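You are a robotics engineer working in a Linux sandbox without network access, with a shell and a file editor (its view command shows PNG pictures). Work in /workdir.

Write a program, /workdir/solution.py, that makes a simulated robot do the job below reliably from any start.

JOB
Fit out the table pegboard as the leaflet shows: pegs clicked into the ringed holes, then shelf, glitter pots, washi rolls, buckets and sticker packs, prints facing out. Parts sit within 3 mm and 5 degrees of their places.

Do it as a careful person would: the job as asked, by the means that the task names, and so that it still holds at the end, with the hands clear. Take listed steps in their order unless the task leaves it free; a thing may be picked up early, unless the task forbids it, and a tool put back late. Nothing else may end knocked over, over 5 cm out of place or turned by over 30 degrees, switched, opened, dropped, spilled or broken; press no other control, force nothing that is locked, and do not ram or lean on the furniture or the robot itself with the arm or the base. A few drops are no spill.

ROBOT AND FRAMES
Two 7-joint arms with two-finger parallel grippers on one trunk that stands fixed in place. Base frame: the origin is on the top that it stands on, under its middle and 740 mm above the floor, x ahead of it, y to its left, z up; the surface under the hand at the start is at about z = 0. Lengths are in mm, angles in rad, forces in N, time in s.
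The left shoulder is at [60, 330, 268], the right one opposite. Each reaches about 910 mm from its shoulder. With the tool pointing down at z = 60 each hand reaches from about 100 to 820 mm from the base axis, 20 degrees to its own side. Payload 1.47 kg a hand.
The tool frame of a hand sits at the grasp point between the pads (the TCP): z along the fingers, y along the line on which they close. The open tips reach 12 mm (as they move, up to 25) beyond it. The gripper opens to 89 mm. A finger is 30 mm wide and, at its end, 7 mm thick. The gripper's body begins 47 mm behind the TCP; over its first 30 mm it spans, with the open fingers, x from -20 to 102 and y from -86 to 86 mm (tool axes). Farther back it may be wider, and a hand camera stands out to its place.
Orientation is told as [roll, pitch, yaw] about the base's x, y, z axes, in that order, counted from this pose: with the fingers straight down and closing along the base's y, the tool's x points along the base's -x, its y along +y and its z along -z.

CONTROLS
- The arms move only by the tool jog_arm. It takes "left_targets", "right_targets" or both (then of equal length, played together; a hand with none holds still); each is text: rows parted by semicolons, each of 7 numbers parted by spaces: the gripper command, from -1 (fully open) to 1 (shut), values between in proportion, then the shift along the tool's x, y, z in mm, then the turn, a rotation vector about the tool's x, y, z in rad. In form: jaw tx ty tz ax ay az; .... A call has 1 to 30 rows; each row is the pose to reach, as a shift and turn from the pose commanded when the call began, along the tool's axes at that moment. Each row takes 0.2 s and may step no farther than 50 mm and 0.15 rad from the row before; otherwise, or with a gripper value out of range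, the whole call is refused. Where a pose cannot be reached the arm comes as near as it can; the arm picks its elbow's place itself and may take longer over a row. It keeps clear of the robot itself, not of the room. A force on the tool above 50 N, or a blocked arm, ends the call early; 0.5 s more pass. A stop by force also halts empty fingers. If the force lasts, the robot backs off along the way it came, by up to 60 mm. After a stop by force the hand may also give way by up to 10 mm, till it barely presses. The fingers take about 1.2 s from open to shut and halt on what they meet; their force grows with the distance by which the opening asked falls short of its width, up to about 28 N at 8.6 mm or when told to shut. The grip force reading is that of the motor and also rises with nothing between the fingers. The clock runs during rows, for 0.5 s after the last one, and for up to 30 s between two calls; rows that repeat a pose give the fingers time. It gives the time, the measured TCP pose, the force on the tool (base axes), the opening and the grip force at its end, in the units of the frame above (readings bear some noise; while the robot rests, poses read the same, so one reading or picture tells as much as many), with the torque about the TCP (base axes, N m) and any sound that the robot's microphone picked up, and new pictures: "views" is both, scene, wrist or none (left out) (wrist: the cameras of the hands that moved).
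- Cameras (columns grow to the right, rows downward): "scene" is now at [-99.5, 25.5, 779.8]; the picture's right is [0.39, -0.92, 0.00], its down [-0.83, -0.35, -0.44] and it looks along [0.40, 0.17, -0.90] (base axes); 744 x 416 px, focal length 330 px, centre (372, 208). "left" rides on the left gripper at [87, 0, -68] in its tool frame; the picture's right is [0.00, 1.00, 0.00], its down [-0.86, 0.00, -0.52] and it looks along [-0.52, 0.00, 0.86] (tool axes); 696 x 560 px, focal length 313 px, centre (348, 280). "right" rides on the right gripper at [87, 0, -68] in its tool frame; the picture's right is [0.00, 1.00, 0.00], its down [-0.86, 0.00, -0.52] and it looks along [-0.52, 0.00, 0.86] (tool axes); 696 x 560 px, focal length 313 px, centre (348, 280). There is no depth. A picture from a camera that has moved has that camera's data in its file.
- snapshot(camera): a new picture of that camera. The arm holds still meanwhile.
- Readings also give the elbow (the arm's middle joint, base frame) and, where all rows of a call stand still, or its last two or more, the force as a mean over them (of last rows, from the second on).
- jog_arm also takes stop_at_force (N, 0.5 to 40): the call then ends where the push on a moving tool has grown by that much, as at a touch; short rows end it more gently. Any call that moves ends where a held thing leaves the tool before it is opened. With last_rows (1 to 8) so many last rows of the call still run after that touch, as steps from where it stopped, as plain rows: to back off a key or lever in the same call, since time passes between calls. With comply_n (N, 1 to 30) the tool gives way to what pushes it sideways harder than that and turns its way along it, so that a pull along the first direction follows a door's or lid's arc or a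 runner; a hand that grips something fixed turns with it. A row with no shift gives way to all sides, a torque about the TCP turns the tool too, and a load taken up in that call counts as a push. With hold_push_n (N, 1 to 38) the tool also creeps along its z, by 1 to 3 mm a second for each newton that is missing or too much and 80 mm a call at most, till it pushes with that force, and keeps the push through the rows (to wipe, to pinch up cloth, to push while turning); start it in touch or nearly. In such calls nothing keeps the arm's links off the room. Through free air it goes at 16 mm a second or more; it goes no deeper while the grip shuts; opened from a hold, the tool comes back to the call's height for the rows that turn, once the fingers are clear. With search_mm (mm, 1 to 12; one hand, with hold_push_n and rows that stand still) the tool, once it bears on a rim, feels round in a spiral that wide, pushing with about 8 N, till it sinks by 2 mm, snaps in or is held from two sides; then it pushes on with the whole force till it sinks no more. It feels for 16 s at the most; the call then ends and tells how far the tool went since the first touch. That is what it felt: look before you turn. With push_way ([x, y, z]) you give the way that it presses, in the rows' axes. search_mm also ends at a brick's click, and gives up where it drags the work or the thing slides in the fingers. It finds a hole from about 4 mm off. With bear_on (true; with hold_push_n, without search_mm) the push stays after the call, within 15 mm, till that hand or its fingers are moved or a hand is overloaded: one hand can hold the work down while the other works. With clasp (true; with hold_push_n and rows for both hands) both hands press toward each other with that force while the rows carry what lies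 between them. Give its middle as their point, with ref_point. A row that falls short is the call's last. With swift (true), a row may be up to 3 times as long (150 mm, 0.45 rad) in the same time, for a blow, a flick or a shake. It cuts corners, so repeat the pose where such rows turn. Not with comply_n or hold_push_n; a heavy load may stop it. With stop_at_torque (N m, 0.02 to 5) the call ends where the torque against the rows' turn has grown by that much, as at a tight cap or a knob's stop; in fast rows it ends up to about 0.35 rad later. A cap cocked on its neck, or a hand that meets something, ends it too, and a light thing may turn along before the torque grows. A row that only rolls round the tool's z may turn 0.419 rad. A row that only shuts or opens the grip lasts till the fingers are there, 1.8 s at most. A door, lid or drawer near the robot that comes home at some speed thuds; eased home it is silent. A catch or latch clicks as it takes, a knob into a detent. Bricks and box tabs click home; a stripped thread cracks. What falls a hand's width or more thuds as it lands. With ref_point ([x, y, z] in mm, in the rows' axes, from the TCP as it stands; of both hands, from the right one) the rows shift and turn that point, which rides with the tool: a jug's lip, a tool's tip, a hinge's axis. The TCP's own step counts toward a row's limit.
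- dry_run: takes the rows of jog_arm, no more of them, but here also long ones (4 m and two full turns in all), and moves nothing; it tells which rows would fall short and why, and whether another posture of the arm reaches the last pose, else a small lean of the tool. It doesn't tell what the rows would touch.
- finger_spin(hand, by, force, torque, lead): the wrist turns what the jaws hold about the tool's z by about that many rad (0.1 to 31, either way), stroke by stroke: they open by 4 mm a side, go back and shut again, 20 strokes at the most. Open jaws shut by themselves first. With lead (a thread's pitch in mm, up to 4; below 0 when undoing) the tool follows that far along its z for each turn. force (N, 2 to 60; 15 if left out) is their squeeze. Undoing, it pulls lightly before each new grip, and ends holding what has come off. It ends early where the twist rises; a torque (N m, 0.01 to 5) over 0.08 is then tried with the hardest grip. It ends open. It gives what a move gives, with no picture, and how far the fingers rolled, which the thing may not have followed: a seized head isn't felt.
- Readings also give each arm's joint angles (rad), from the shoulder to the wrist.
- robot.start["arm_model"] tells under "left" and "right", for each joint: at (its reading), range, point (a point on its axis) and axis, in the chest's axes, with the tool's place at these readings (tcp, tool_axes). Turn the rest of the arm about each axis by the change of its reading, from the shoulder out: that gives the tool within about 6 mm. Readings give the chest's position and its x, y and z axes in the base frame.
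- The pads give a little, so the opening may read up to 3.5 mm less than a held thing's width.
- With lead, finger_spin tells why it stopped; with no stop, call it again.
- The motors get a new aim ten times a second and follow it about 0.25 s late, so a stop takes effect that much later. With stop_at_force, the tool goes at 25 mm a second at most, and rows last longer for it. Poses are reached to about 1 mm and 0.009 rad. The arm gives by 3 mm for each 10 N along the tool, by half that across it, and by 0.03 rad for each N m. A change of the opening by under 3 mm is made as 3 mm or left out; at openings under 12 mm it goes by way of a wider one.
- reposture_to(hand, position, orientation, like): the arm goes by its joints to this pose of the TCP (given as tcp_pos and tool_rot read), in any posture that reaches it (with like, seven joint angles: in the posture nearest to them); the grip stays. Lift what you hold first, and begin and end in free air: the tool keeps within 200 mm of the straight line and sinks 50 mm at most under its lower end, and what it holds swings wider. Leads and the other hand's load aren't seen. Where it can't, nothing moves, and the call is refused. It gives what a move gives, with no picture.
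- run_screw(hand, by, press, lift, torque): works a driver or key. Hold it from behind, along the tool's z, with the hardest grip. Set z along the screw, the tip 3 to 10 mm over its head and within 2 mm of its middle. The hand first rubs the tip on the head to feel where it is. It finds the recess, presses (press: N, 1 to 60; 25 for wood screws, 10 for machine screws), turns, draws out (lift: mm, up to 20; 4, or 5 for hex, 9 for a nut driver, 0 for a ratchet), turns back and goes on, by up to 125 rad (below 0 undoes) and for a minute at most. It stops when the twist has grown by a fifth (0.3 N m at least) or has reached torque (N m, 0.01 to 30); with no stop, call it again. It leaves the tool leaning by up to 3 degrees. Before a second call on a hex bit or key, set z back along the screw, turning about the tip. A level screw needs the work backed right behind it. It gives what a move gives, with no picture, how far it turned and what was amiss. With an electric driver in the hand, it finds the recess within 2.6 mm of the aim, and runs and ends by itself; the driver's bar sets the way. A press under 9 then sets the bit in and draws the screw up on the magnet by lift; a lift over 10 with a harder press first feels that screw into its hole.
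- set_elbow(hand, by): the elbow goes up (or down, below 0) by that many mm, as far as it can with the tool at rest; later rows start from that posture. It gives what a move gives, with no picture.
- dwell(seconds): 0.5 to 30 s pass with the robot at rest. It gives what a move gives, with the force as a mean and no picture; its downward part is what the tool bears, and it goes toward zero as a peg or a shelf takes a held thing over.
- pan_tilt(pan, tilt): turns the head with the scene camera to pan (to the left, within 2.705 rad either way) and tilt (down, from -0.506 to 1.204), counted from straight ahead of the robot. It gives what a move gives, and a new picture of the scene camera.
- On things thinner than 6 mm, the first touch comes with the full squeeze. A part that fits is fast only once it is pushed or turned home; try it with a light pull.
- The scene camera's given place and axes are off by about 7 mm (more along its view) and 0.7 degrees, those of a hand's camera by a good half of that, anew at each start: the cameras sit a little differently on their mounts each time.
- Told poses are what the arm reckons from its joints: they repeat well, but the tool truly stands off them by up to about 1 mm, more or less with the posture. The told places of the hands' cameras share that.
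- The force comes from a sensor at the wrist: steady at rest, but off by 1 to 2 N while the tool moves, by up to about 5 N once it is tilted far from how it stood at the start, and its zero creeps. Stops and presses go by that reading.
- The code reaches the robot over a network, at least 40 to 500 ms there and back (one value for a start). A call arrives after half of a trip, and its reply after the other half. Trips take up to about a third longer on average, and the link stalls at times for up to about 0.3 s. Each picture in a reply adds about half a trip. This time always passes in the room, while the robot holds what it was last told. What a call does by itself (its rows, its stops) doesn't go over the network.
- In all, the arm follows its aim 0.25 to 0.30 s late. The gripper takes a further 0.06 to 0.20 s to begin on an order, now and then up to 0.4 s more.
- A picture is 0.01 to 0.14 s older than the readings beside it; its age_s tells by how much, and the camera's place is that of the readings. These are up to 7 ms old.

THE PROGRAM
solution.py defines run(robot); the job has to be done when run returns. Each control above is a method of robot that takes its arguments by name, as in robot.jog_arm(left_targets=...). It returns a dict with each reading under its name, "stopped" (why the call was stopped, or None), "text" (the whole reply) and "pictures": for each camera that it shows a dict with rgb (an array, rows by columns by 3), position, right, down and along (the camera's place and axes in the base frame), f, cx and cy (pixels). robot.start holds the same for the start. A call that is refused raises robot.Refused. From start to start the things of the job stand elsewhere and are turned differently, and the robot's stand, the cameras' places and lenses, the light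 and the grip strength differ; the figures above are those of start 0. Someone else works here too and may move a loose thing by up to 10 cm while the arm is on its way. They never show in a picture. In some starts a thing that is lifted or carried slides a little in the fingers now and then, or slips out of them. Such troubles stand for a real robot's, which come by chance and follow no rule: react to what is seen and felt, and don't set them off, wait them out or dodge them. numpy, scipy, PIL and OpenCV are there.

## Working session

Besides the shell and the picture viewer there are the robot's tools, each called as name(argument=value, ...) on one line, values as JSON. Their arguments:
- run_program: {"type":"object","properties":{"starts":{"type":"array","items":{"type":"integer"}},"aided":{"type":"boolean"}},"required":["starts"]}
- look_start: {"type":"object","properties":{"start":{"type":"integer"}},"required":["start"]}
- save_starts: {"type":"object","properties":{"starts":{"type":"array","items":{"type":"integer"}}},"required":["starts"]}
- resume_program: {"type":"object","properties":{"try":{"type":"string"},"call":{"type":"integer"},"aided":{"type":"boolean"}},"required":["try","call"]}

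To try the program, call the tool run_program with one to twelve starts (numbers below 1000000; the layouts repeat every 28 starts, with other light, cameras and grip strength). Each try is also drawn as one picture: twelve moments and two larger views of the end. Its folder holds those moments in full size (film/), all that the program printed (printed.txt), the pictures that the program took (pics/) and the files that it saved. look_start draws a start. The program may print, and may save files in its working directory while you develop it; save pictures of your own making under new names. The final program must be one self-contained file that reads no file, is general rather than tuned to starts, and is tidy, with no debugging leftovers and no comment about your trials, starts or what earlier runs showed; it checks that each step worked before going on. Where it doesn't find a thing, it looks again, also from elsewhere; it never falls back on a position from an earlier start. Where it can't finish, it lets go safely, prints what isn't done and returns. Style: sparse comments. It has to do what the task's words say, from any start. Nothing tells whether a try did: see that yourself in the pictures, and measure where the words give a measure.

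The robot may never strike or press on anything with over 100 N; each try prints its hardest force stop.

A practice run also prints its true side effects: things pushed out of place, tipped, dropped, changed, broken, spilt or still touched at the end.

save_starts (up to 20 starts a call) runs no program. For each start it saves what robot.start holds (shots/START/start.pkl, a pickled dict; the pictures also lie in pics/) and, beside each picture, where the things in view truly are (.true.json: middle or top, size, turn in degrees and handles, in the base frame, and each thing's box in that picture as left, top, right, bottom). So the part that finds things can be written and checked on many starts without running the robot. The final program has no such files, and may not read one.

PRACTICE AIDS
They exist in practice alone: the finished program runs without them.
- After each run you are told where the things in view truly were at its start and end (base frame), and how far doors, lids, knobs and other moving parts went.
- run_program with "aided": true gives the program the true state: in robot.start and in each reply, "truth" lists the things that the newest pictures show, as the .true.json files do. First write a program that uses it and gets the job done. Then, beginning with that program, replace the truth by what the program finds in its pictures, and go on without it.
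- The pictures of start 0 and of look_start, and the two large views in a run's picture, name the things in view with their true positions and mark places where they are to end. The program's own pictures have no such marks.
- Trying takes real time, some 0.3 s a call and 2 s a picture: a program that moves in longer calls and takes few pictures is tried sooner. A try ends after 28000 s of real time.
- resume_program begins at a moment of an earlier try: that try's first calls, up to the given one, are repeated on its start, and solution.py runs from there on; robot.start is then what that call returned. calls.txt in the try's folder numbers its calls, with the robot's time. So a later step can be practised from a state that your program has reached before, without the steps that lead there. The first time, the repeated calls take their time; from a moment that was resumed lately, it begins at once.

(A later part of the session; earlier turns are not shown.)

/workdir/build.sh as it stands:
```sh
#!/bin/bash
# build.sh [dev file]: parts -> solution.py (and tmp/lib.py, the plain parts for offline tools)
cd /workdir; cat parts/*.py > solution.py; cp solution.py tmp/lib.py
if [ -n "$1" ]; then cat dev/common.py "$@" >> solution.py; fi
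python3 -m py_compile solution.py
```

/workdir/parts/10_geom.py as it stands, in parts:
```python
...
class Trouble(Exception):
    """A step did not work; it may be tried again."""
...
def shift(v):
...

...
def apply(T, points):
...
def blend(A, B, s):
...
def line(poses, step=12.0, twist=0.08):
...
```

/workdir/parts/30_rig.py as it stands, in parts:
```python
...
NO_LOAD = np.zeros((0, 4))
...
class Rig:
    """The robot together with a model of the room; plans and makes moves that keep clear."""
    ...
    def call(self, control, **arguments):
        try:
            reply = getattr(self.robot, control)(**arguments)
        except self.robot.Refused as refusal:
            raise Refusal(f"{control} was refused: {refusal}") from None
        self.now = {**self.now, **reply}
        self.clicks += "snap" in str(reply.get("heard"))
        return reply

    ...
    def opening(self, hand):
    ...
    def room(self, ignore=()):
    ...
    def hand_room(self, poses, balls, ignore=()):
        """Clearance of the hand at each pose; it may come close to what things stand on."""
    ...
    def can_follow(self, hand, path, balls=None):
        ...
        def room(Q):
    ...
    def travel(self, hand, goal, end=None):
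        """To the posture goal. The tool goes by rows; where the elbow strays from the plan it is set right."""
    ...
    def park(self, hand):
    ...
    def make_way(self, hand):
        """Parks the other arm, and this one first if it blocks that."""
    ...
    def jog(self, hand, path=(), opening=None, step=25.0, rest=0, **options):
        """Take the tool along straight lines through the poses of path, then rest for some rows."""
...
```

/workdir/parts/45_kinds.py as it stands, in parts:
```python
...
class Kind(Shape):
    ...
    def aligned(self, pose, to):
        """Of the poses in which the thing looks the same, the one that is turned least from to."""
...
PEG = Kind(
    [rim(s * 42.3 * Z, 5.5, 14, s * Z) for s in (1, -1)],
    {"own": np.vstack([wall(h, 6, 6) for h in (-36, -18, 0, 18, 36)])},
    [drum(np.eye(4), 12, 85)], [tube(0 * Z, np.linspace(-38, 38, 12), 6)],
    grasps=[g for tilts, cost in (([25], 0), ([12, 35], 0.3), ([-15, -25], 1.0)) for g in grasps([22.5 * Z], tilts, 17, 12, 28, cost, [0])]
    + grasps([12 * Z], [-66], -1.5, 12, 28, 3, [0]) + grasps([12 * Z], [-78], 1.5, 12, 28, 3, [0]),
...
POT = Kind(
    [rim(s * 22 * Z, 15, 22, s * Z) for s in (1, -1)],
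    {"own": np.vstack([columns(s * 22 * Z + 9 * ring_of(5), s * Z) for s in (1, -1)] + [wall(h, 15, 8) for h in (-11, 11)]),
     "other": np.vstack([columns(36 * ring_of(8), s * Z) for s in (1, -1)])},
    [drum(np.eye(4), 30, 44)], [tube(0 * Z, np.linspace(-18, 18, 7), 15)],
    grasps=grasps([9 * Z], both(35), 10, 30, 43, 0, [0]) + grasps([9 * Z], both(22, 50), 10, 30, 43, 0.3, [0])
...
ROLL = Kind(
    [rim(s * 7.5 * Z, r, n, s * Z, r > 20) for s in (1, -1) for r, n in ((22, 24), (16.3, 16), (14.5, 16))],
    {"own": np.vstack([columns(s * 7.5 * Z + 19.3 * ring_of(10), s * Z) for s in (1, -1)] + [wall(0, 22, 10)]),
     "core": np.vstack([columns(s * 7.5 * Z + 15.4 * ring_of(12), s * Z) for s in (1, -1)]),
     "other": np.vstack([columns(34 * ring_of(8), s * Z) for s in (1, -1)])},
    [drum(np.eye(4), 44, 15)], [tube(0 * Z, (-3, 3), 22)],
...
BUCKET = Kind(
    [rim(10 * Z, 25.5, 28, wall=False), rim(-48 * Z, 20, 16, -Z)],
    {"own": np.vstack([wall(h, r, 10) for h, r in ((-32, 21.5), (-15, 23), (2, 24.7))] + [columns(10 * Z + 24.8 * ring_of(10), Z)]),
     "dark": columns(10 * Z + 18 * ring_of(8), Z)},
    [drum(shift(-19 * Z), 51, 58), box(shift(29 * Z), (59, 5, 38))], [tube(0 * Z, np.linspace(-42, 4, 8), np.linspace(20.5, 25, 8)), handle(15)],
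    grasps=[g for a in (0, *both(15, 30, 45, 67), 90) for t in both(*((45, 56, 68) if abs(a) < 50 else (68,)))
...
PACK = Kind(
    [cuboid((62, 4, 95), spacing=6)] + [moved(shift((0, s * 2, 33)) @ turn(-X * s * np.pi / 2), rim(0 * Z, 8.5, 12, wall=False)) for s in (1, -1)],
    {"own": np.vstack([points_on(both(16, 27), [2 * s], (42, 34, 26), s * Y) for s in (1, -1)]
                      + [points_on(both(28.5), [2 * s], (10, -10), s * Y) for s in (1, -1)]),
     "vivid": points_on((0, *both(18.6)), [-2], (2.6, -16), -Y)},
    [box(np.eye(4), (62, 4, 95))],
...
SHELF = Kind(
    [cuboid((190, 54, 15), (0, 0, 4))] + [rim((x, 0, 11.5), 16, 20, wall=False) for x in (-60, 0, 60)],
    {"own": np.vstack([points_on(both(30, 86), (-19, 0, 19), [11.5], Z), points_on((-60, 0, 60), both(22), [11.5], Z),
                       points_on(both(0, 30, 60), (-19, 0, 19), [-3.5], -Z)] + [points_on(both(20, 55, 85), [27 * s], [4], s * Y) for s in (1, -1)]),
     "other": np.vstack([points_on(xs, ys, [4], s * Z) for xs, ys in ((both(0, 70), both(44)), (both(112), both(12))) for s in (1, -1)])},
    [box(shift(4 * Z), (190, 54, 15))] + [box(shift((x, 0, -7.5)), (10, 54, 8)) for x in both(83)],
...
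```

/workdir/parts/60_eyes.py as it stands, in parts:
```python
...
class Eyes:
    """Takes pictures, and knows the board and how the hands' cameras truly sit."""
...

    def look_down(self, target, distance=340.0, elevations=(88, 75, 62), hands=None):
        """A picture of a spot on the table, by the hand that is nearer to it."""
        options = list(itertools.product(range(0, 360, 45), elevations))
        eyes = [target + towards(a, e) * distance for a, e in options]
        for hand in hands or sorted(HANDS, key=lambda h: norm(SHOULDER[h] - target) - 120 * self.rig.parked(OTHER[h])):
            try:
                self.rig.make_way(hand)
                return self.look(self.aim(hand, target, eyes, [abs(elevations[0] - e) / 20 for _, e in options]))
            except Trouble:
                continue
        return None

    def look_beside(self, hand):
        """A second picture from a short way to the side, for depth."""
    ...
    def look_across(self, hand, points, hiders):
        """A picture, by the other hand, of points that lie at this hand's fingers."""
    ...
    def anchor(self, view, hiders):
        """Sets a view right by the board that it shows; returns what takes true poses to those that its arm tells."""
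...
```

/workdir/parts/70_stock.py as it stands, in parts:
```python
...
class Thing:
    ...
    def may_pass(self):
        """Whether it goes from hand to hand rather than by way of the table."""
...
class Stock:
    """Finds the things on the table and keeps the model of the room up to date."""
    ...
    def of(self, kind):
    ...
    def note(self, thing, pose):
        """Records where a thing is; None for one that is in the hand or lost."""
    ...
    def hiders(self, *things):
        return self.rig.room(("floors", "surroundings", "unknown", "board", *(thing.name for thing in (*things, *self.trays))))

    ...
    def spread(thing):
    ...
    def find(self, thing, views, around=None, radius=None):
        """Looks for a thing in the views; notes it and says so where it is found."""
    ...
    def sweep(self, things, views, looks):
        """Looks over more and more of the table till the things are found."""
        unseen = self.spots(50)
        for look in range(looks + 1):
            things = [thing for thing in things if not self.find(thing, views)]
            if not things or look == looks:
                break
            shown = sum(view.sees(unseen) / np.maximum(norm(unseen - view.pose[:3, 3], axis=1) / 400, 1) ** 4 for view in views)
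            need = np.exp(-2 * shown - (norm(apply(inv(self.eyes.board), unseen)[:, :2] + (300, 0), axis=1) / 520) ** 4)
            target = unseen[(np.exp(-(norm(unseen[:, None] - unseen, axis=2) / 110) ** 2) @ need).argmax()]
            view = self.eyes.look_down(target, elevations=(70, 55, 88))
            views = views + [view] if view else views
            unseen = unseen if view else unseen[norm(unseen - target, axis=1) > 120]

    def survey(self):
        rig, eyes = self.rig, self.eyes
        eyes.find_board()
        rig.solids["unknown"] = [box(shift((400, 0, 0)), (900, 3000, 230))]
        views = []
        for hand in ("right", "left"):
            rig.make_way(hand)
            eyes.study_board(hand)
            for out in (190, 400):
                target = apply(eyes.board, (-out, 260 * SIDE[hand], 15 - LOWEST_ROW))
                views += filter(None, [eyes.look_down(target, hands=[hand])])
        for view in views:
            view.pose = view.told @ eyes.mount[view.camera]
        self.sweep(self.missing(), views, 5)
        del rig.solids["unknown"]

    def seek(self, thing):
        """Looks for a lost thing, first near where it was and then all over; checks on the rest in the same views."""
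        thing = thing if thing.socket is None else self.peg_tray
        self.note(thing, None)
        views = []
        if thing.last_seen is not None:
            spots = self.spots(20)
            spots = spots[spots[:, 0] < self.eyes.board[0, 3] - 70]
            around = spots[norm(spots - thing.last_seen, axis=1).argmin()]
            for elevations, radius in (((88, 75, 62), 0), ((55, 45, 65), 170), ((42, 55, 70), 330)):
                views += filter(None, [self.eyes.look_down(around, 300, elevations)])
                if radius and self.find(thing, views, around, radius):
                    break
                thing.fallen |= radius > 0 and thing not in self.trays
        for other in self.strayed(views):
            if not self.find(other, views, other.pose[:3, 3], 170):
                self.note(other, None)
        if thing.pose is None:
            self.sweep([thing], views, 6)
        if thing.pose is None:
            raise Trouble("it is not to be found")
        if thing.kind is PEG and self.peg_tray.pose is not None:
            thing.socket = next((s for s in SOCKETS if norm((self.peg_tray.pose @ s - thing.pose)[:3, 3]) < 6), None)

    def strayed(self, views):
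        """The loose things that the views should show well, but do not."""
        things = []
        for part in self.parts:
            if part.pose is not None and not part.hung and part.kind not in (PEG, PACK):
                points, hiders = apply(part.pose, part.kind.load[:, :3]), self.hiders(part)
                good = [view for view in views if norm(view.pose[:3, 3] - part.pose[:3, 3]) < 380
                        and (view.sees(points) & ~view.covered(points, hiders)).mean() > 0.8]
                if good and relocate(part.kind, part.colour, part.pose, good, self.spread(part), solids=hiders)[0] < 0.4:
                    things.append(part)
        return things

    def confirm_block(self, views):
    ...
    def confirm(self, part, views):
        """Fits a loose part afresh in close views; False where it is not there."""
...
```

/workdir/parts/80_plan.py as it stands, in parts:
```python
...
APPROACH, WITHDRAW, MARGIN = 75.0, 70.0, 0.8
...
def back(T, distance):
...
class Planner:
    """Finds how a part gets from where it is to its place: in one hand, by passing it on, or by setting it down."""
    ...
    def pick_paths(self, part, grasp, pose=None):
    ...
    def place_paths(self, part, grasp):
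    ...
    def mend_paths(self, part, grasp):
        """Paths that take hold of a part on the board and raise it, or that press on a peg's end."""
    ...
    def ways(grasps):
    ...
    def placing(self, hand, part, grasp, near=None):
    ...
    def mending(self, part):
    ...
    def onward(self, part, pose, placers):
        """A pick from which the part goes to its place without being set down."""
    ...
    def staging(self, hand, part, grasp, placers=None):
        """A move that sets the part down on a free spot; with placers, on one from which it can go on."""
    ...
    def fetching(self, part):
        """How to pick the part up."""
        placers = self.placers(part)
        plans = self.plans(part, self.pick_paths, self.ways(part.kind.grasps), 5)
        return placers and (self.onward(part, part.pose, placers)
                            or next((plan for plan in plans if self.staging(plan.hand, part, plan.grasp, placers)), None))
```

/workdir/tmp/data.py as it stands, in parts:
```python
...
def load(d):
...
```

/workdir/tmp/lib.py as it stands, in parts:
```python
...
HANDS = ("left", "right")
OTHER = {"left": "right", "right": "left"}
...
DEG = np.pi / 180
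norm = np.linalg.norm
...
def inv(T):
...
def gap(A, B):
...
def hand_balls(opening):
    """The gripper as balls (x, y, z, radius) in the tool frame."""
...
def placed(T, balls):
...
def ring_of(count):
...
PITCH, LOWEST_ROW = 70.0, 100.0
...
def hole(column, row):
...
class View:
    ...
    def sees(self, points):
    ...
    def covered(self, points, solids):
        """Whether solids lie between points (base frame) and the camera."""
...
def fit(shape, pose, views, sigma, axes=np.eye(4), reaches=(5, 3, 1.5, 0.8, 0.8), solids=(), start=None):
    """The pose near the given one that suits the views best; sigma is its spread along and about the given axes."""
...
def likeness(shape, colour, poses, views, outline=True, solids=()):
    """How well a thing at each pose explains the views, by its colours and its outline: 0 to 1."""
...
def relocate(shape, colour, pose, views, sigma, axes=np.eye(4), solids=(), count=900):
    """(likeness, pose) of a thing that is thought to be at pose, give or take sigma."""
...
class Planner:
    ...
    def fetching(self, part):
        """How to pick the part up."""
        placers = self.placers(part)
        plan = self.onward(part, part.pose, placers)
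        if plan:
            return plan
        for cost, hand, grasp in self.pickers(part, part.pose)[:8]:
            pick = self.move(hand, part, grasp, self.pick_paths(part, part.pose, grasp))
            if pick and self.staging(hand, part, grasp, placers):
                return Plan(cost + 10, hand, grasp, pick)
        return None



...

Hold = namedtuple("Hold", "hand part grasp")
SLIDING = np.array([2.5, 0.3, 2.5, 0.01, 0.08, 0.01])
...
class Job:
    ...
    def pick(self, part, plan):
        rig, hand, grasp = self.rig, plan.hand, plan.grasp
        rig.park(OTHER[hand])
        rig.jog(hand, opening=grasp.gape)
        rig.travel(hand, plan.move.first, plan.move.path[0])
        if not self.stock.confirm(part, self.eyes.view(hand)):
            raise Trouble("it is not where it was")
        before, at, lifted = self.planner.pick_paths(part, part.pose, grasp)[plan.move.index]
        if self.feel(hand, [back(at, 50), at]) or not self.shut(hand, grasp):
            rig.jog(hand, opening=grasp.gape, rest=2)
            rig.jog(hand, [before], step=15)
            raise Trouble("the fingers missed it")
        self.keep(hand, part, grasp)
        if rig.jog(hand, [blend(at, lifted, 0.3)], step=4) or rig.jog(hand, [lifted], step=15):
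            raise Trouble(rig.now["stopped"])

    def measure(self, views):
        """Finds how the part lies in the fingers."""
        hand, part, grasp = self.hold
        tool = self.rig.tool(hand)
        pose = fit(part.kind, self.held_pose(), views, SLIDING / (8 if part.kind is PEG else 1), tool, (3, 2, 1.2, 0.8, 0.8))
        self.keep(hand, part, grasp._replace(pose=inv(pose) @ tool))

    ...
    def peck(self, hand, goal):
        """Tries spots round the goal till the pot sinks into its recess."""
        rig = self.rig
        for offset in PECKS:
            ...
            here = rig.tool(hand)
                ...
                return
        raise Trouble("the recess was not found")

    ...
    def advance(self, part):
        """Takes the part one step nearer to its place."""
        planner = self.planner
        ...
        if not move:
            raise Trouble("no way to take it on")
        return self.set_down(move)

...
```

```bash
cd /workdir && python3 - <<'E'
def sub(f,a,b,n=1):
    s=open(f).read(); assert s.count(a)>=1,(f,a); open(f,'w').write(s.replace(a,b) if n==0 else s.replace(a,b,n))
sub('parts/80_plan.py','''        plans = self.plans(part, self.pick_paths, self.ways(part.kind.grasps), 5)
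        return placers and (self.onward(part, part.pose, placers)
                            or next((plan for plan in plans if self.staging(plan.hand, part, plan.grasp, placers)), None))
''','''        plan = self.onward(part, part.pose, placers)
        if plan or not placers:
            return plan
        plans = self.plans(part, self.pick_paths, self.ways(part.kind.grasps), 5)
        return next((plan for plan in plans if self.staging(plan.hand, part, plan.grasp, placers)), None)
''')
sub('parts/30_rig.py','''"snap" in str(reply.get("heard"))''','''"heard: snap" in reply.get("text", "")''')
sub('parts/70_stock.py','''        for other in self.strayed(views):
            if not self.find(other, views, other.pose[:3, 3], 170):
                self.note(other, None)
        if thing.pose is None:
            self.sweep''','''        self.review(views)
        if thing.pose is None:
            self.sweep''')
sub('parts/70_stock.py','''    def strayed(self, views):
        """The loose things that the views should show well, but do not."""
        things = []
        for part in self.parts:
            if part.pose is not None and not part.hung and part.kind not in (PEG, PACK):
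                points, hiders = apply(part.pose, part.kind.load[:, :3]), self.hiders(part)
                good = [view for view in views if norm(view.pose[:3, 3] - part.pose[:3, 3]) < 380
                        and (view.sees(points) & ~view.covered(points, hiders)).mean() > 0.8]
                if good and relocate(part.kind, part.colour, part.pose, good, self.spread(part), solids=hiders)[0] < 0.4:
                    things.append(part)
        return things
''','''    def review(self, views):
        """Looks afresh for the loose things that the views should show well, but do not."""
        for thing in (*self.trays, *self.parts):
            if thing.pose is None or thing.hung or thing.kind in (PEG, PACK):
                continue
            kind, hiders, points = thing.kind, self.hiders(thing), apply(thing.pose, thing.kind.edges[::2, :3])
            good = [view for view in views if norm(view.pose[:3, 3] - thing.pose[:3, 3]) < 380
                    and (view.sees(points) & ~view.covered(points, hiders)).mean() > 0.8]
            if (good and likeness(kind, thing.colour, thing.pose[None], good, True, hiders)[0] < 0.4
                    and relocate(kind, thing.colour, thing.pose, good, self.spread(thing), solids=hiders)[0] < 0.4):
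                self.find(thing, views, thing.pose[:3, 3], 170)
''')
E
cat > parts/90_job.py <<'E'


# ---------------------------------------------------------------- the job

Hold = namedtuple("Hold", "hand part grasp")
SLIDING = np.array([4, 0.5, 4, 0.012, 0.12, 0.012])
HANGING = np.array([4, 1.5, 1.5, 0.05, 0.05, 0.07])
TOUCH, SQUEEZE, CLICK, PRESS = 6.0, 12.0, 18.0, 26.0
PECKS = np.vstack([0 * Z, 1.6 * ring_of(6), 3.0 * ring_of(12)])
THREADS = [0 * Y, 2.5 * Y, -2.5 * Y, 2.5 * Z, -2.5 * Z]


class Job:
    def __init__(self, robot):
        self.rig = Rig(robot)
        self.eyes = Eyes(self.rig)
        self.stock = Stock(self.rig, self.eyes)
        self.planner = Planner(self.rig, self.stock)
        self.hold = None

    # ---- holding

    def keep(self, hand, part, grasp):
        self.hold = Hold(hand, part, grasp)
        self.rig.load[hand] = placed(inv(grasp.pose), part.kind.load)
        part.socket, part.hung = None, False
        self.stock.note(part, None)

    def held_pose(self):
        return self.rig.tool(self.hold.hand) @ inv(self.hold.grasp.pose)

    def grips(self, hand, grasp):
        return max(grasp.width - 4.5, 0.8) < self.rig.opening(hand) < grasp.width + 3.5

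    def assure(self):
        if not self.grips(self.hold.hand, self.hold.grasp):
            raise Trouble("it slipped out of the fingers")

    def let_go(self):
        self.assure()
        hand, part, grasp = self.hold
        self.stock.note(part, self.held_pose())
        self.rig.jog(hand, opening=grasp.gape, rest=3)
        self.hold, self.rig.load[hand] = None, NO_LOAD

    def lose(self, part, position):
        part.last_seen, part.socket = position, None
        part.fallen, part.hung, part.done = True, False, False
        self.stock.note(part, None)

    def recover(self):
        """After a trouble: a part that has left the fingers is on its place, if it was near, or else on the table."""
        self.rig.call("dwell", seconds=1.0)
        if self.hold and not self.grips(self.hold.hand, self.hold.grasp):
            (hand, part, _), pose = self.hold, self.held_pose()
            self.hold, self.rig.load[hand] = None, NO_LOAD
            self.lose(part, pose[:3, 3])
            if gap(pose, self.stock.goal(part))[0] < 45:
                part.hung = True
                self.stock.note(part, self.stock.goal(part))

    # ---- going up to things

    def fail(self, hand, T, why):
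        self.planner.failed.append((hand, T))
        raise Trouble(why)

    def approach(self, move, opening=None, alone=True):
        if alone:
            self.rig.make_way(move.hand)
        if opening is not None:
            self.rig.jog(move.hand, opening=opening)
        try:
            self.rig.travel(move.hand, move.first, move.path[0])
        except Trouble as trouble:
            self.fail(move.hand, move.path[0], str(trouble))

    def clear_for(self, hand, part, grasp, path):
        """Makes sure that the hand can go along a path, if need be by parking the other."""
        rig, balls = self.rig, hand_balls(grasp.gape)
        if rig.hand_room(line(path), balls, [part.name]).min() < -0.5:
            raise Trouble("the way to it is not clear")
        if not rig.can_follow(hand, path, balls):
            rig.park(OTHER[hand])
        if not rig.can_follow(hand, path, balls):
            self.fail(hand, path[0], "the arm can't follow")

    def feel(self, hand, path, force=TOUCH):
        """Goes along a path and tells whether something stopped it; the last bit is a move of its own, which makes it exact."""
        *way, before, end = [self.rig.tool(hand), *path]
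        nearly = blend(end, before, min(4 / (gap(before, end)[0] + 0.1), 0.5))
        legs = [*way, before, nearly][1:], [end]
        return any(self.rig.jog(hand, leg, step=12, rest=1, stop_at_force=force) for leg in legs) or gap(self.rig.tool(hand), end)[0] > 3

    def seize(self, hand, grasp, before, at):
        rig = self.rig
        if not self.feel(hand, [blend(at, before, 0.66), at]):
            rig.jog(hand, opening=grasp.width - SQUEEZE, rest=3)
            if self.grips(hand, grasp):
                return
        rig.jog(hand, opening=grasp.gape, rest=2)
        rig.jog(hand, [before], step=15)
        self.fail(hand, at, "the fingers missed it")

    # ---- looking at the work

    def watch(self, hand, part, pose, twice=True):
        """Views of a part at the fingers by this hand and the other; and what takes true poses to those this arm tells."""
        solids = self.rig.room(("floors", "surroundings", part.name))
        points = apply(pose, part.kind.edges[::len(part.kind.edges) // 12, :3])
        views = [self.eyes.view(hand), twice and self.eyes.look_across(hand, points, solids)]
        views = list(filter(None, views))
        errors = [self.eyes.anchor(view, self.stock.hiders(part) + part.kind.at(pose)) for view in views]
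        return views, errors[0]

    def measure(self, views, error):
        """Finds how the part lies in the fingers."""
        self.assure()
        hand, part, grasp = self.hold
        tool, hiders = inv(error) @ self.rig.tool(hand), self.stock.hiders()
        likely, pose = relocate(part.kind, part.colour, tool @ inv(grasp.pose), views, SLIDING, tool, hiders)
        wider = relocate(part.kind, part.colour, tool @ inv(grasp.pose), views, SLIDING * (3, 1, 3, 1, 2.5, 1), tool, hiders, 3000)
        pose = wider[1] if wider[0] > likely + 0.05 else pose
        self.keep(hand, part, grasp._replace(pose=inv(pose) @ tool))

    def slid(self, view, error):
        hand, part, grasp = self.hold
        tool = inv(error) @ self.rig.tool(hand)
        pose = fit(part.kind, tool @ inv(grasp.pose), [view], SLIDING / 8, tool, (1.5, 1, 0.8))
        likely, other = relocate(part.kind, part.colour, pose, [view], SLIDING, tool)
        distance, angle = gap(part.kind.aligned(other, pose), pose)
        return distance > 2.5 or angle > 3 * DEG or likely > likeness(part.kind, part.colour, pose[None], [view])[0] + 0.08

    def examine(self):
        """Looks at the held part, a peg only where in doubt; returns what takes true poses to those that the arm tells."""
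        hand, part, _ = self.hold
        if part.kind is PEG and not part.misses:
            (view,), error = self.watch(hand, part, self.held_pose(), False)
            if not self.slid(view, error):
                return error
        views, error = self.watch(hand, part, self.held_pose())
        self.measure(views, error)
        if part.kind is POT:
            shelf, hiders = self.stock.shelf, self.stock.hiders(self.stock.shelf) + POT.at(self.held_pose())
            seen = fit(SHELF, shelf.pose, views, (1, 1, 0.3, 0.004, 0.004, 0.004), shelf.pose, (2, 1.2, 0.8), hiders)
            self.stock.note(shelf, seen)
        return error

    def check(self, part, views):
        """Finds a part on the board and judges whether it is in its place; False where it is not to be seen."""
        stock, goal = self.stock, self.stock.goal(part)
        likely, pose = relocate(part.kind, part.colour, part.pose, views, HANGING, self.eyes.board, stock.hiders(part))
        part.done = False
        if likely < part.kind.sure - 0.15:
            return False
        stock.note(part, part.kind.aligned(pose, goal))
        miss, angle = (part.pose - goal)[:3, 3] @ self.eyes.board[:3, :3], gap(part.pose, goal)[1]
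        depth, turned = (1.6, 3.2) if part.mends < 2 else (2.6, 4.6)
        part.done, part.trouble = abs(miss[0]) < depth and norm(miss) < 3 and angle < turned * DEG, "it is off its place"
        return True

    # ---- the steps

    def pick(self, part, plan):
        rig, stock, hand, grasp = self.rig, self.stock, plan.hand, plan.grasp
        self.approach(plan.move, grasp.gape)
        views = list(filter(None, [self.eyes.view(hand), part.socket is None and self.eyes.look_beside(hand)]))
        if not stock.confirm(part, views):
            stock.seek(part)
            raise Trouble("it was not where it had been")
        stock.review(views)
        before, at, lifted = path = self.planner.pick_paths(part, grasp)[plan.move.index]
        self.clear_for(hand, part, grasp, path)
        self.seize(hand, grasp, before, at)
        self.keep(hand, part, grasp)
        if rig.jog(hand, [blend(at, lifted, 0.3)], step=4) or rig.jog(hand, [lifted], step=15):
            raise Trouble(rig.now["stopped"])

    def place(self, move):
        hand, part, _ = self.hold
        self.approach(move)
        path = self.examine() @ self.planner.place_paths(part, self.hold.grasp)[move.index]
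        distance, angle = gap(path[0], self.rig.tool(hand))
        if distance < 12 and angle < 8 * DEG:
            self.put_on(path)

    def put_on(self, path):
        rig, (hand, part, grasp) = self.rig, self.hold
        self.clear_for(hand, part, grasp, path)
        clicks = rig.clicks
        {PEG: self.seat, POT: self.peck}.get(part.kind, self.thread)(hand, *path[:-1])
        self.let_go()
        self.stock.note(part, self.stock.goal(part))
        part.hung = True
        rig.jog(hand, [back(rig.tool(hand), WITHDRAW)], step=12)
        if part.kind is PEG:
            part.done, part.trouble = rig.clicks > clicks, "it has not clicked in"
        else:
            self.check(part, self.watch(hand, part, part.pose)[0])

    def back_out(self, hand, path, why):
        self.assure()
        self.hold.part.misses += 1
        self.rig.jog(hand, path, step=8)
        raise Trouble(why)

    def seat(self, hand, before, goal):
        rig, inward, clicks = self.rig, self.eyes.board[:3, 0], self.rig.clicks
        self.feel(hand, [before, shift(-inward * 21) @ goal])
        self.assure()
        rig.jog(hand, rest=3, hold_push_n=CLICK, search_mm=4, push_way=(inward @ goal[:3, :3]).tolist())
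        if rig.clicks == clicks:
            part = self.hold.part
            part.misses += 1
            error = self.examine()
            short = (inv(error) @ self.held_pose() - self.stock.goal(part))[:3, 3] @ self.eyes.board[:3, :3]
            if short[0] < -11 or norm(short[1:]) > 4:
                self.back_out(hand, [shift(-inward * 30) @ rig.tool(hand)], "the hole was not found")

    def peck(self, hand, *path):
        """Tries spots round the goal till the pot sinks into its recess."""
        rig, (*entry, goal) = self.rig, path
        for offset in PECKS if not self.feel(hand, entry) else ():
            aim, here = shift(offset) @ goal, rig.tool(hand)
            here[2, 3] = max(here[2, 3], goal[2, 3] + 10)
            rig.jog(hand, [here, shift(10 * Z) @ aim], step=4, rest=1)
            rig.jog(hand, [shift(-0.5 * Z) @ aim], step=2, rest=1, stop_at_force=2.5)
            self.assure()
            if rig.tool(hand)[2, 3] < goal[2, 3] + 3:
                return
        self.back_out(hand, [shift(20 * Z) @ rig.tool(hand)], "the recess was not found")

    def thread(self, hand, *path):
        """Takes the part in over its peg and lowers it."""
        *entry, goal = path
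        for offset in THREADS:
            way = [shift(self.eyes.board[:3, :3] @ offset) @ T for T in entry]
            if not self.feel(hand, way):
                self.feel(hand, [goal], 4)
                return
            self.assure()
            self.rig.jog(hand, way[:1], step=8)
        self.back_out(hand, entry[:1], "it does not go over the peg")

    def press(self, part, plan):
        """Pushes a peg home with the shut fingers."""
        rig, hand, inward, clicks = self.rig, plan.hand, self.eyes.board[:3, 0], self.rig.clicks
        self.approach(plan.move, 0)
        before, home = self.watch(hand, part, part.pose, False)[1] @ plan.move.path
        part.mends += 1
        touched = self.feel(hand, [before, shift(inward * 4) @ home])
        if touched:
            rig.jog(hand, rest=15, hold_push_n=PRESS + 3 * min(part.mends, 3), push_way=(inward @ home[:3, :3]).tolist())
            part.done = rig.clicks > clicks or part.mends > 1 and (rig.tool(hand) - home)[:3, 3] @ inward > -2
        rig.jog(hand, [before], step=12)
        if not touched:
            self.lose(part, part.pose[:3, 3])

    def mend(self, part, plan):
        """Looks closely at a part on the board, and sets it right where it is off."""
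        hand, grasp = plan.hand, plan.grasp
        self.approach(plan.move, grasp.gape)
        views, error = self.watch(hand, part, part.pose)
        if not self.check(part, views):
            return self.lose(part, part.pose[:3, 3])
        if not part.done:
            part.mends += 1
            before, at, raised, *_ = path = error @ self.planner.mend_paths(part, grasp)[plan.move.index]
            self.clear_for(hand, part, grasp, path)
            self.seize(hand, grasp, before, at)
            self.keep(hand, part, grasp)
            self.feel(hand, [raised])
            self.put_on(self.examine() @ self.planner.place_paths(part, self.hold.grasp)[plan.move.index][-3:])

    def hand_over(self, meeting):
        rig, (giver, part, _) = self.rig, self.hold
        taker = OTHER[giver]
        self.approach(meeting.give)
        self.approach(meeting.take, meeting.grasp.gape, alone=False)
        self.measure([self.eyes.view(hand) for hand in HANDS], np.eye(4))
        at = self.held_pose() @ meeting.grasp.pose
        self.seize(taker, meeting.grasp, back(at, APPROACH), at)
        rig.jog(giver, opening=self.hold.grasp.gape, rest=3)
        rig.load[giver] = NO_LOAD
        self.keep(taker, part, meeting.grasp)
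        rig.jog(giver, [back(rig.tool(giver), WITHDRAW)], step=15)

    def set_down(self, move):
        hand, _, grasp = self.hold
        self.approach(move)
        at = self.examine() @ move.path[1] @ inv(grasp.pose) @ self.hold.grasp.pose
        self.feel(hand, [shift(30 * Z) @ at, shift(-4 * Z) @ at], 4)
        self.let_go()
        self.rig.jog(hand, [back(self.rig.tool(hand), APPROACH)], step=15)

    def carry_on(self):
        planner, (hand, part, grasp) = self.planner, self.hold
        move = planner.placing(hand, part, grasp)
        if move:
            return self.place(move)
        placers = planner.placers(part)
        meeting = part.may_pass() and planner.meeting(hand, part, grasp, placers)
        if meeting:
            return self.hand_over(meeting)
        move = planner.staging(hand, part, grasp, placers) or planner.staging(hand, part, grasp)
        if not move:
            raise Trouble("no way to take it on")
        return self.set_down(move)

    def advance(self, part):
        """Takes the part one step nearer to its place."""
        if self.hold:
            return self.carry_on()
        if part.pose is None:
            return self.stock.seek(part)
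        plan = self.planner.mending(part) if part.hung else self.planner.fetching(part)
        if not plan and not part.hung:
            self.stock.seek(part)
        if not plan:
            raise Trouble("the hands can't get at it")
        return (self.pick if not part.hung else self.press if part.kind is PEG else self.mend)(part, plan)

    def put_away(self):
        """Frees the hand: the part goes on a free spot, or else straight down."""
        for careful in (True, True, False):
            if self.hold is None:
                return
            try:
                move = careful and self.planner.staging(*self.hold)
                if move:
                    self.set_down(move)
                elif not careful:
                    hand, height = self.hold.hand, self.held_pose()[2, 3]
                    self.feel(hand, [shift(-height * Z) @ self.rig.tool(hand)])
                    self.let_go()
                    self.rig.jog(hand, [shift(height * Z) @ self.rig.tool(hand)])
            except Trouble:
                self.recover()

    def work_on(self, part):
        troubles = 0
        for _ in range(16):
            if part.done or troubles > 4:
                break
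            try:
                self.advance(part)
            except Trouble as trouble:
                troubles, part.trouble = troubles + 1, str(trouble)
                self.recover()
        self.put_away()

    def fit_out(self):
        for kind in (PEG, SHELF, POT, ROLL, BUCKET, PACK):
            for part in self.stock.of(kind) * 2:
                if all(need.hung for need in part.needs):
                    self.work_on(part)

    def inspect(self):
        """Looks over both halves of the board; what seems amiss is no longer taken as done."""
        stock, eyes = self.stock, self.eyes
        for column in (1, 5):
            target = apply(eyes.board, hole(column, 1.4) - 30 * X)
            views = list(filter(None, (eyes.look_from(target, range(a - 24, a + 25, 12), (18, 30, 42), 330) for a in (150, 210))))
            for view in views:
                eyes.anchor(view, stock.hiders())
            for part in stock.parts:
                if views and part.done and part.kind is not PEG and abs(part.pose[1, 3] - target[1]) < 2 * PITCH:
                    part.mends = max(part.mends, 2)
                    self.check(part, views)


def run(robot):
    job = Job(robot)
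    try:
        job.stock.survey()
        job.fit_out()
        job.inspect()
        job.fit_out()
        for hand in HANDS:
            job.rig.make_way(hand)
    except Trouble as trouble:
        print(f"Stopped: {trouble}.")
    for part in job.stock.parts:
        if not part.done:
            print(f"Not done: {part.name} ({part.trouble}).")
E
python3 - <<'E'
def sub(f,a,b,n=1):
    s=open(f).read(); assert s.count(a)>=1,(f,a); open(f,'w').write(s.replace(a,b) if n==0 else s.replace(a,b,n))
sub('parts/60_eyes.py','''    def look_down(self, target, distance=340.0, elevations=(88, 75, 62), hands=None):
        """A picture of a spot on the table, by the hand that is nearer to it."""
        options = list(itertools.product(range(0, 360, 45), elevations))
''','''    def look_from(self, target, elevations, distance=340.0, azimuths=range(0, 360, 45), hands=None):
        """A picture of a spot, by the hand that is nearer to it; the first elevation is the best."""
        options = list(itertools.product(azimuths, elevations))
''')
sub('parts/70_stock.py','self.eyes.look_down(target, elevations=(70, 55, 88))','self.eyes.look_from(target, (70, 55, 88))')
sub('parts/70_stock.py','eyes.look_down(target, hands=[hand])','eyes.look_from(target, (88, 75, 62), hands=[hand])')
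sub('parts/70_stock.py','self.eyes.look_down(around, 300, elevations)','self.eyes.look_from(around, elevations, 300)')
sub('parts/90_job.py','eyes.look_from(target, range(a - 24, a + 25, 12), (18, 30, 42), 330)','eyes.look_from(target, (24, 12, 38), 330, (a, a - 15, a + 15))')
E
./build.sh; export OMP_NUM_THREADS=1; (timeout 560 python3 tmp/pl.py all $(seq 0 2 27) > tmp/pl0.txt 2>&1 & timeout 560 python3 tmp/pl.py all $(seq 1 2 27) > tmp/pl1.txt 2>&1; wait); cat tmp/pl0.txt tmp/pl1.txt | sed -E 's/\([0-2]s\)//g; s/ peg[0-9] ([lr])([0-9.]+)g[0-9]+/ \1\2/g' | cut -c1-330
```

```text
0 x576 yc130: l5.8 l3.3 l2.9 l2.9 l3.1 l3.8 l3.5 l2.0 l2.2 shelf Hl0.7g6 goldpot l2.9g3 pinkpot l2.9g0 bluepot l2.9g2 blackro r10.5g1 pinkrol l4.6g3 tealrol l4.2g1 tealbuc l4.4g6 redbuck l3.8g9 starpac r3.2g1 dotpack r3.4g4
2 x576 yc-70: l2.7 l2.6 l2.4 l3.4 l3.2 l2.8 l2.1 l2.1 l2.7 shelf Hr1.5g2 goldpot l3.6g3 pinkpot l3.0g0 bluepot l3.7g3 blackro l4.8g2 pinkrol l4.7g3 tealbuc r8.7g39 redbuck r4.6g12 starpac r3.1g0 dotpack r3.4g4
4 x576 yc-170: l2.5 l2.8 l2.9 l3.6 r5.2 l2.1 l2.0 l2.8 r4.3 shelf Hr1.4g2 goldpot l3.6g3 pinkpot r3.2g0 bluepot r3.3g3 blackro r5.9g1 pinkrol r8.8g1 tealrol r6.4g1 tealbuc Hr6.0g47 redbuck l4.6g27 starpac r2.5g2 dotpack r3.1g4
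6 x576 yc-70: l2.7 l2.5 l2.4 l3.4 l3.3 l2.0 l2.7 l2.5 l2.6 shelf Hr1.6g7 goldpot l3.1g3 pinkpot l3.3g1 bluepot l3.1g0 blackro l4.6g1 pinkrol l3.2g2 tealrol l8.4g3 tealbuc r11.4g13 redbuck r7.4g0 starpac r3.2g0 dotpack r3.4g4
8 x576 yc230: l6.1 l5.1 l4.1 l2.9 l2.4 l2.3 l3.8 l2.4 l1.9 shelf Hl3.9g0 goldpot l4.0g0 pinkpot l2.7g3 bluepot l2.6g0 blackro l4.9g3 pinkrol l6.6g3 tealrol r4.8g2 tealbuc l5.7g24 redbuck l3.2g6 starpac l3.0g2 dotpack l3.5g4
10 x576 yc230: l5.1 l5.2 l3.3 l3.1 l2.6 l2.5 l3.9 l2.4 l1.9 shelf Hl0.8g13 goldpot l3.1g0 pinkpot l2.5g0 bluepot l2.9g3 blackro l5.5g3 pinkrol l7.2g4 tealrol r4.9g2 tealbuc r3.5g6 redbuck l3.5g0 starpac l3.0g2 dotpack l3.5g4
12 x576 yc130: l5.5 l3.7 l3.1 l2.3 l2.5 l3.7 l2.6 l1.9 l2.1 shelf Hl4.4g8 goldpot l3.0g3 pinkpot l2.9g0 bluepot l5.4g0 blackro l7.6g3 pinkrol l4.9g3 tealrol l3.5g3 tealbuc Hr5.5g21 redbuck l4.8g9 starpac r3.2g1 dotpack r3.4g4
14 x576 yc80: l4.7 l3.4 l2.5 l2.5 l2.9 l4.2 l2.1 l2.0 l2.0 shelf Hr4.1g9 goldpot l3.5g3 pinkpot l3.1g0 bluepot l3.1g3 blackro l6.3g4 pinkrol l3.9g3 tealrol r11.3g3 tealbuc l7.1g39 redbuck l5.5g5 starpac r3.2g3 dotpack r3.3g4
16 x576 yc130: l6.0 l3.3 l2.3 l2.9 l2.5 l3.8 l3.4 l2.0 l2.2 shelf Hl1.2g6 goldpot l3.5g3 pinkpot l3.1g0 bluepot l2.8g2 blackro l8.9g3 pinkrol l4.4g3 tealrol l4.5g4 tealbuc r7.8g6 redbuck l4.1g0 starpac r3.2g1 dotpack r3.5g9
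18 x526 yc-120: l3.8 l2.8 l2.5 l3.3 l4.3 l1.9 l2.6 l2.9 l3.4 shelf Hr2.7g1 goldpot l3.2g3 pinkpot l4.0g0 bluepot l3.4g0 blackro l5.9g4 pinkrol r7.9g1 tealbuc r8.5g12 redbuck r7.6g6 starpac r2.5g0 dotpack r3.0g4
20 x576 yc-170: l3.2 l3.4 l2.5 l3.2 r5.2 l2.0 l2.4 l2.5 r4.4 shelf Hr2.8g1 goldpot r3.2g3 pinkpot r3.3g2 bluepot l3.0g0 blackro r6.4g2 pinkrol r9.3g2 tealrol r7.5g3 tealbuc r8.8g21 redbuck l5.2g27 starpac r2.5g0 dotpack r2.9g0
22 x526 yc380: l3.8 l3.4 l3.8 l6.8 l3.5 l1.4 l3.7 l3.8 l2.7 shelf Hl0.7g6 goldpot l2.6g2 pinkpot l2.3g0 bluepot l2.5g0 blackro l9.3g4 pinkrol l8.1g2 tealrol l6.2g4 tealbuc l7.3g39 redbuck l4.6g0 starpac l2.9g2 dotpack l3.6g4
24 x526 yc380: l3.9 l4.2 l4.0 l6.6 l3.5 l1.7 l3.9 l3.7 l2.6 shelf Hl0.8g17 goldpot l2.6g2 pinkpot l2.3g0 bluepot l2.5g0 blackro l9.2g4 pinkrol l4.7g4 tealrol l10.1g2 tealbuc l8.6g36 redbuck r4.7g6 starpac l2.9g2 dotpack l3.3g4
26 x576 yc30: l5.2 l2.9 l2.1 l2.9 l3.7 l2.9 l2.1 l2.1 l2.2 shelf Hr1.6g3 goldpot l3.2g3 pinkpot l3.9g0 bluepot l2.6g2 blackro l5.8g3 pinkrol l3.9g2 tealrol l2.8g1 tealbuc r12.4g33 redbuck l2.8g15 starpac r2.9g3 dotpack r3.9g4
1 x576 yc130: l6.0 l3.9 l3.5 l2.8 l2.5 l3.7 l3.4 l2.1 l2.2 shelf Hl4.2g7 goldpot l5.3g3 pinkpot l2.9g0 bluepot l3.0g1 blackro r11.5g2 pinkrol l4.7g3 tealrol l4.1g1 tealbuc r7.2g36 redbuck l4.1g18 starpac r3.2g1 dotpack r3.4g4
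3 x576 yc130: l6.3 l3.4 l2.4 l3.1 l2.5 l3.7 l3.0 l2.1 l2.1 shelf Hr5.1g5 goldpot l3.9g3 pinkpot l3.6g3 bluepot l3.4g0 blackro l8.1g3 pinkrol r8.6g1 tealrol l3.8g3 tealbuc r3.4g15 redbuck r5.4g3 starpac l3.6g2 dotpack r4.6g12
5 x576 yc130: l4.5 l3.4 l2.8 l2.9 l2.6 l3.8 l3.4 l2.0 l2.1 shelf Hl3.0g5 goldpot l3.1g3 pinkpot l4.2g0 bluepot l2.8g0 blackro r7.9g2 pinkrol l6.3g3 tealrol l4.5g1 tealbuc r4.0g9 redbuck l3.8g9 starpac r3.2g1 dotpack r3.4g4
7 x526 yc-120: l2.6 l2.8 r2.9 l2.8 l3.8 l2.2 l2.5 l2.8 l3.3 shelf Hr2.9g5 goldpot r3.3g3 pinkpot r3.2g0 bluepot l3.0g0 blackro l6.4g4 pinkrol r11.3g4 tealbuc r10.2g21 redbuck l4.7g27 starpac r2.5g0 dotpack r3.0g4
9 x576 yc330: l2.9 l3.4 l3.3 l3.8 l2.7 l1.6 l3.5 l3.3 l2.3 shelf Hl1.1g6 goldpot l2.5g2 pinkpot l2.5g0 bluepot l2.7g3 blackro l3.5g1 pinkrol l6.4g3 tealrol l5.6g3 tealbuc l4.6g18 redbuck l4.2g0 starpac l2.8g2 dotpack l3.1g4
11 x576 yc230: l5.5 l5.2 l3.5 l2.4 l2.2 l2.5 l3.8 l2.4 l1.9 shelf Hl2.8g9 goldpot l2.7g3 pinkpot l2.6g2 bluepot l3.0g3 blackro l5.3g3 pinkrol l6.5g3 tealrol r4.6g2 tealbuc r4.2g21 redbuck r2.8g15 starpac l3.0g2 dotpack l3.5g4
13 x576 yc230: l6.1 l5.2 l4.5 l2.9 l2.5 l2.3 l3.9 l2.3 l2.0 shelf Hl3.5g8 goldpot l3.5g2 pinkpot l2.8g0 bluepot l3.0g2 blackro l9.7g6 pinkrol l6.2g3 tealrol r4.9g1 tealbuc Hl7.0g1 redbuck l3.4g6 starpac l3.0g2 dotpack l3.2g2
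15 x576 yc230: l6.0 l5.2 l3.3 l2.5 l2.9 l2.3 l3.9 l2.3 l2.0 shelf Hl2.1g7 goldpot l3.3g3 pinkpot l2.7g0 bluepot l2.7g3 blackro l5.1g3 pinkrol l6.4g3 tealrol l5.4g3 tealbuc r5.6g15 redbuck r3.5g3 starpac l3.0g2 dotpack l3.5g4
17 x576 yc330: l4.1 l3.4 l3.4 l3.9 l2.7 l1.7 l3.7 l3.4 l2.3 shelf Hl1.3g17 goldpot l2.3g2 pinkpot l3.8g2 bluepot l2.6g0 blackro l6.8g3 pinkrol l4.4g3 tealrol l6.6g2 tealbuc l10.4g37 redbuck r2.9g9 starpac l2.8g2 dotpack l3.1g4
19 x526 yc380: l3.9 l3.5 l3.7 l6.8 l3.5 l1.5 l3.9 l3.8 l2.6 shelf Hl1.8g17 goldpot l2.4g0 pinkpot l2.3g0 bluepot l2.5g0 blackro l7.7g3 pinkrol l5.8g4 tealrol l9.9g4 tealbuc l8.5g36 redbuck l6.6g33 starpac l3.0g0 dotpack l4.5g12
21 x576 yc30: l3.4 l3.6 l2.0 l2.6 l3.2 l3.2 l2.1 l2.4 l2.2 shelf Hl5.1g4 goldpot l4.1g3 pinkpot l3.8g0 bluepot l3.2g0 blackro l5.0g4 pinkrol l4.7g1 tealrol l2.8g1 tealbuc l3.7g0 redbuck r6.2g18 starpac r3.0g0 dotpack r3.3g4
23 x576 yc330: l4.1 l4.0 l3.4 l4.0 l2.7 l1.7 l3.4 l3.3 l2.1 shelf Hl1.9g16 goldpot l3.0g2 pinkpot l2.4g0 bluepot l2.8g0 blackro l4.6g3 pinkrol l8.1g3 tealrol l6.5g3 tealbuc r3.8g21 redbuck r5.0g21 starpac l2.8g2 dotpack l4.0g9
25 x526 yc130: r5.0 l5.3 l3.4 l3.2 l2.8 l5.2 l3.5 l1.8 l2.1 shelf Hl3.0g5 goldpot l3.9g0 pinkpot l2.9g0 bluepot l3.1g0 blackro r5.1g3 pinkrol l6.2g3 tealrol l5.7g2 tealbuc l7.3g24 redbuck Hr12.1g7 starpac r3.2g1 dotpack r3.3g4
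27 x576 yc-70: l3.1 l2.5 l2.5 l3.3 l4.4 l2.8 l2.1 l2.2 l2.6 shelf Hr1.6g0 goldpot r3.2g2 pinkpot l3.0g0 bluepot l3.6g3 blackro r10.2g3 pinkrol l2.9g2 tealrol r10.3g2 tealbuc r4.6g3 redbuck l6.9g29 starpac r3.1g0 dotpack r3.4g4
```

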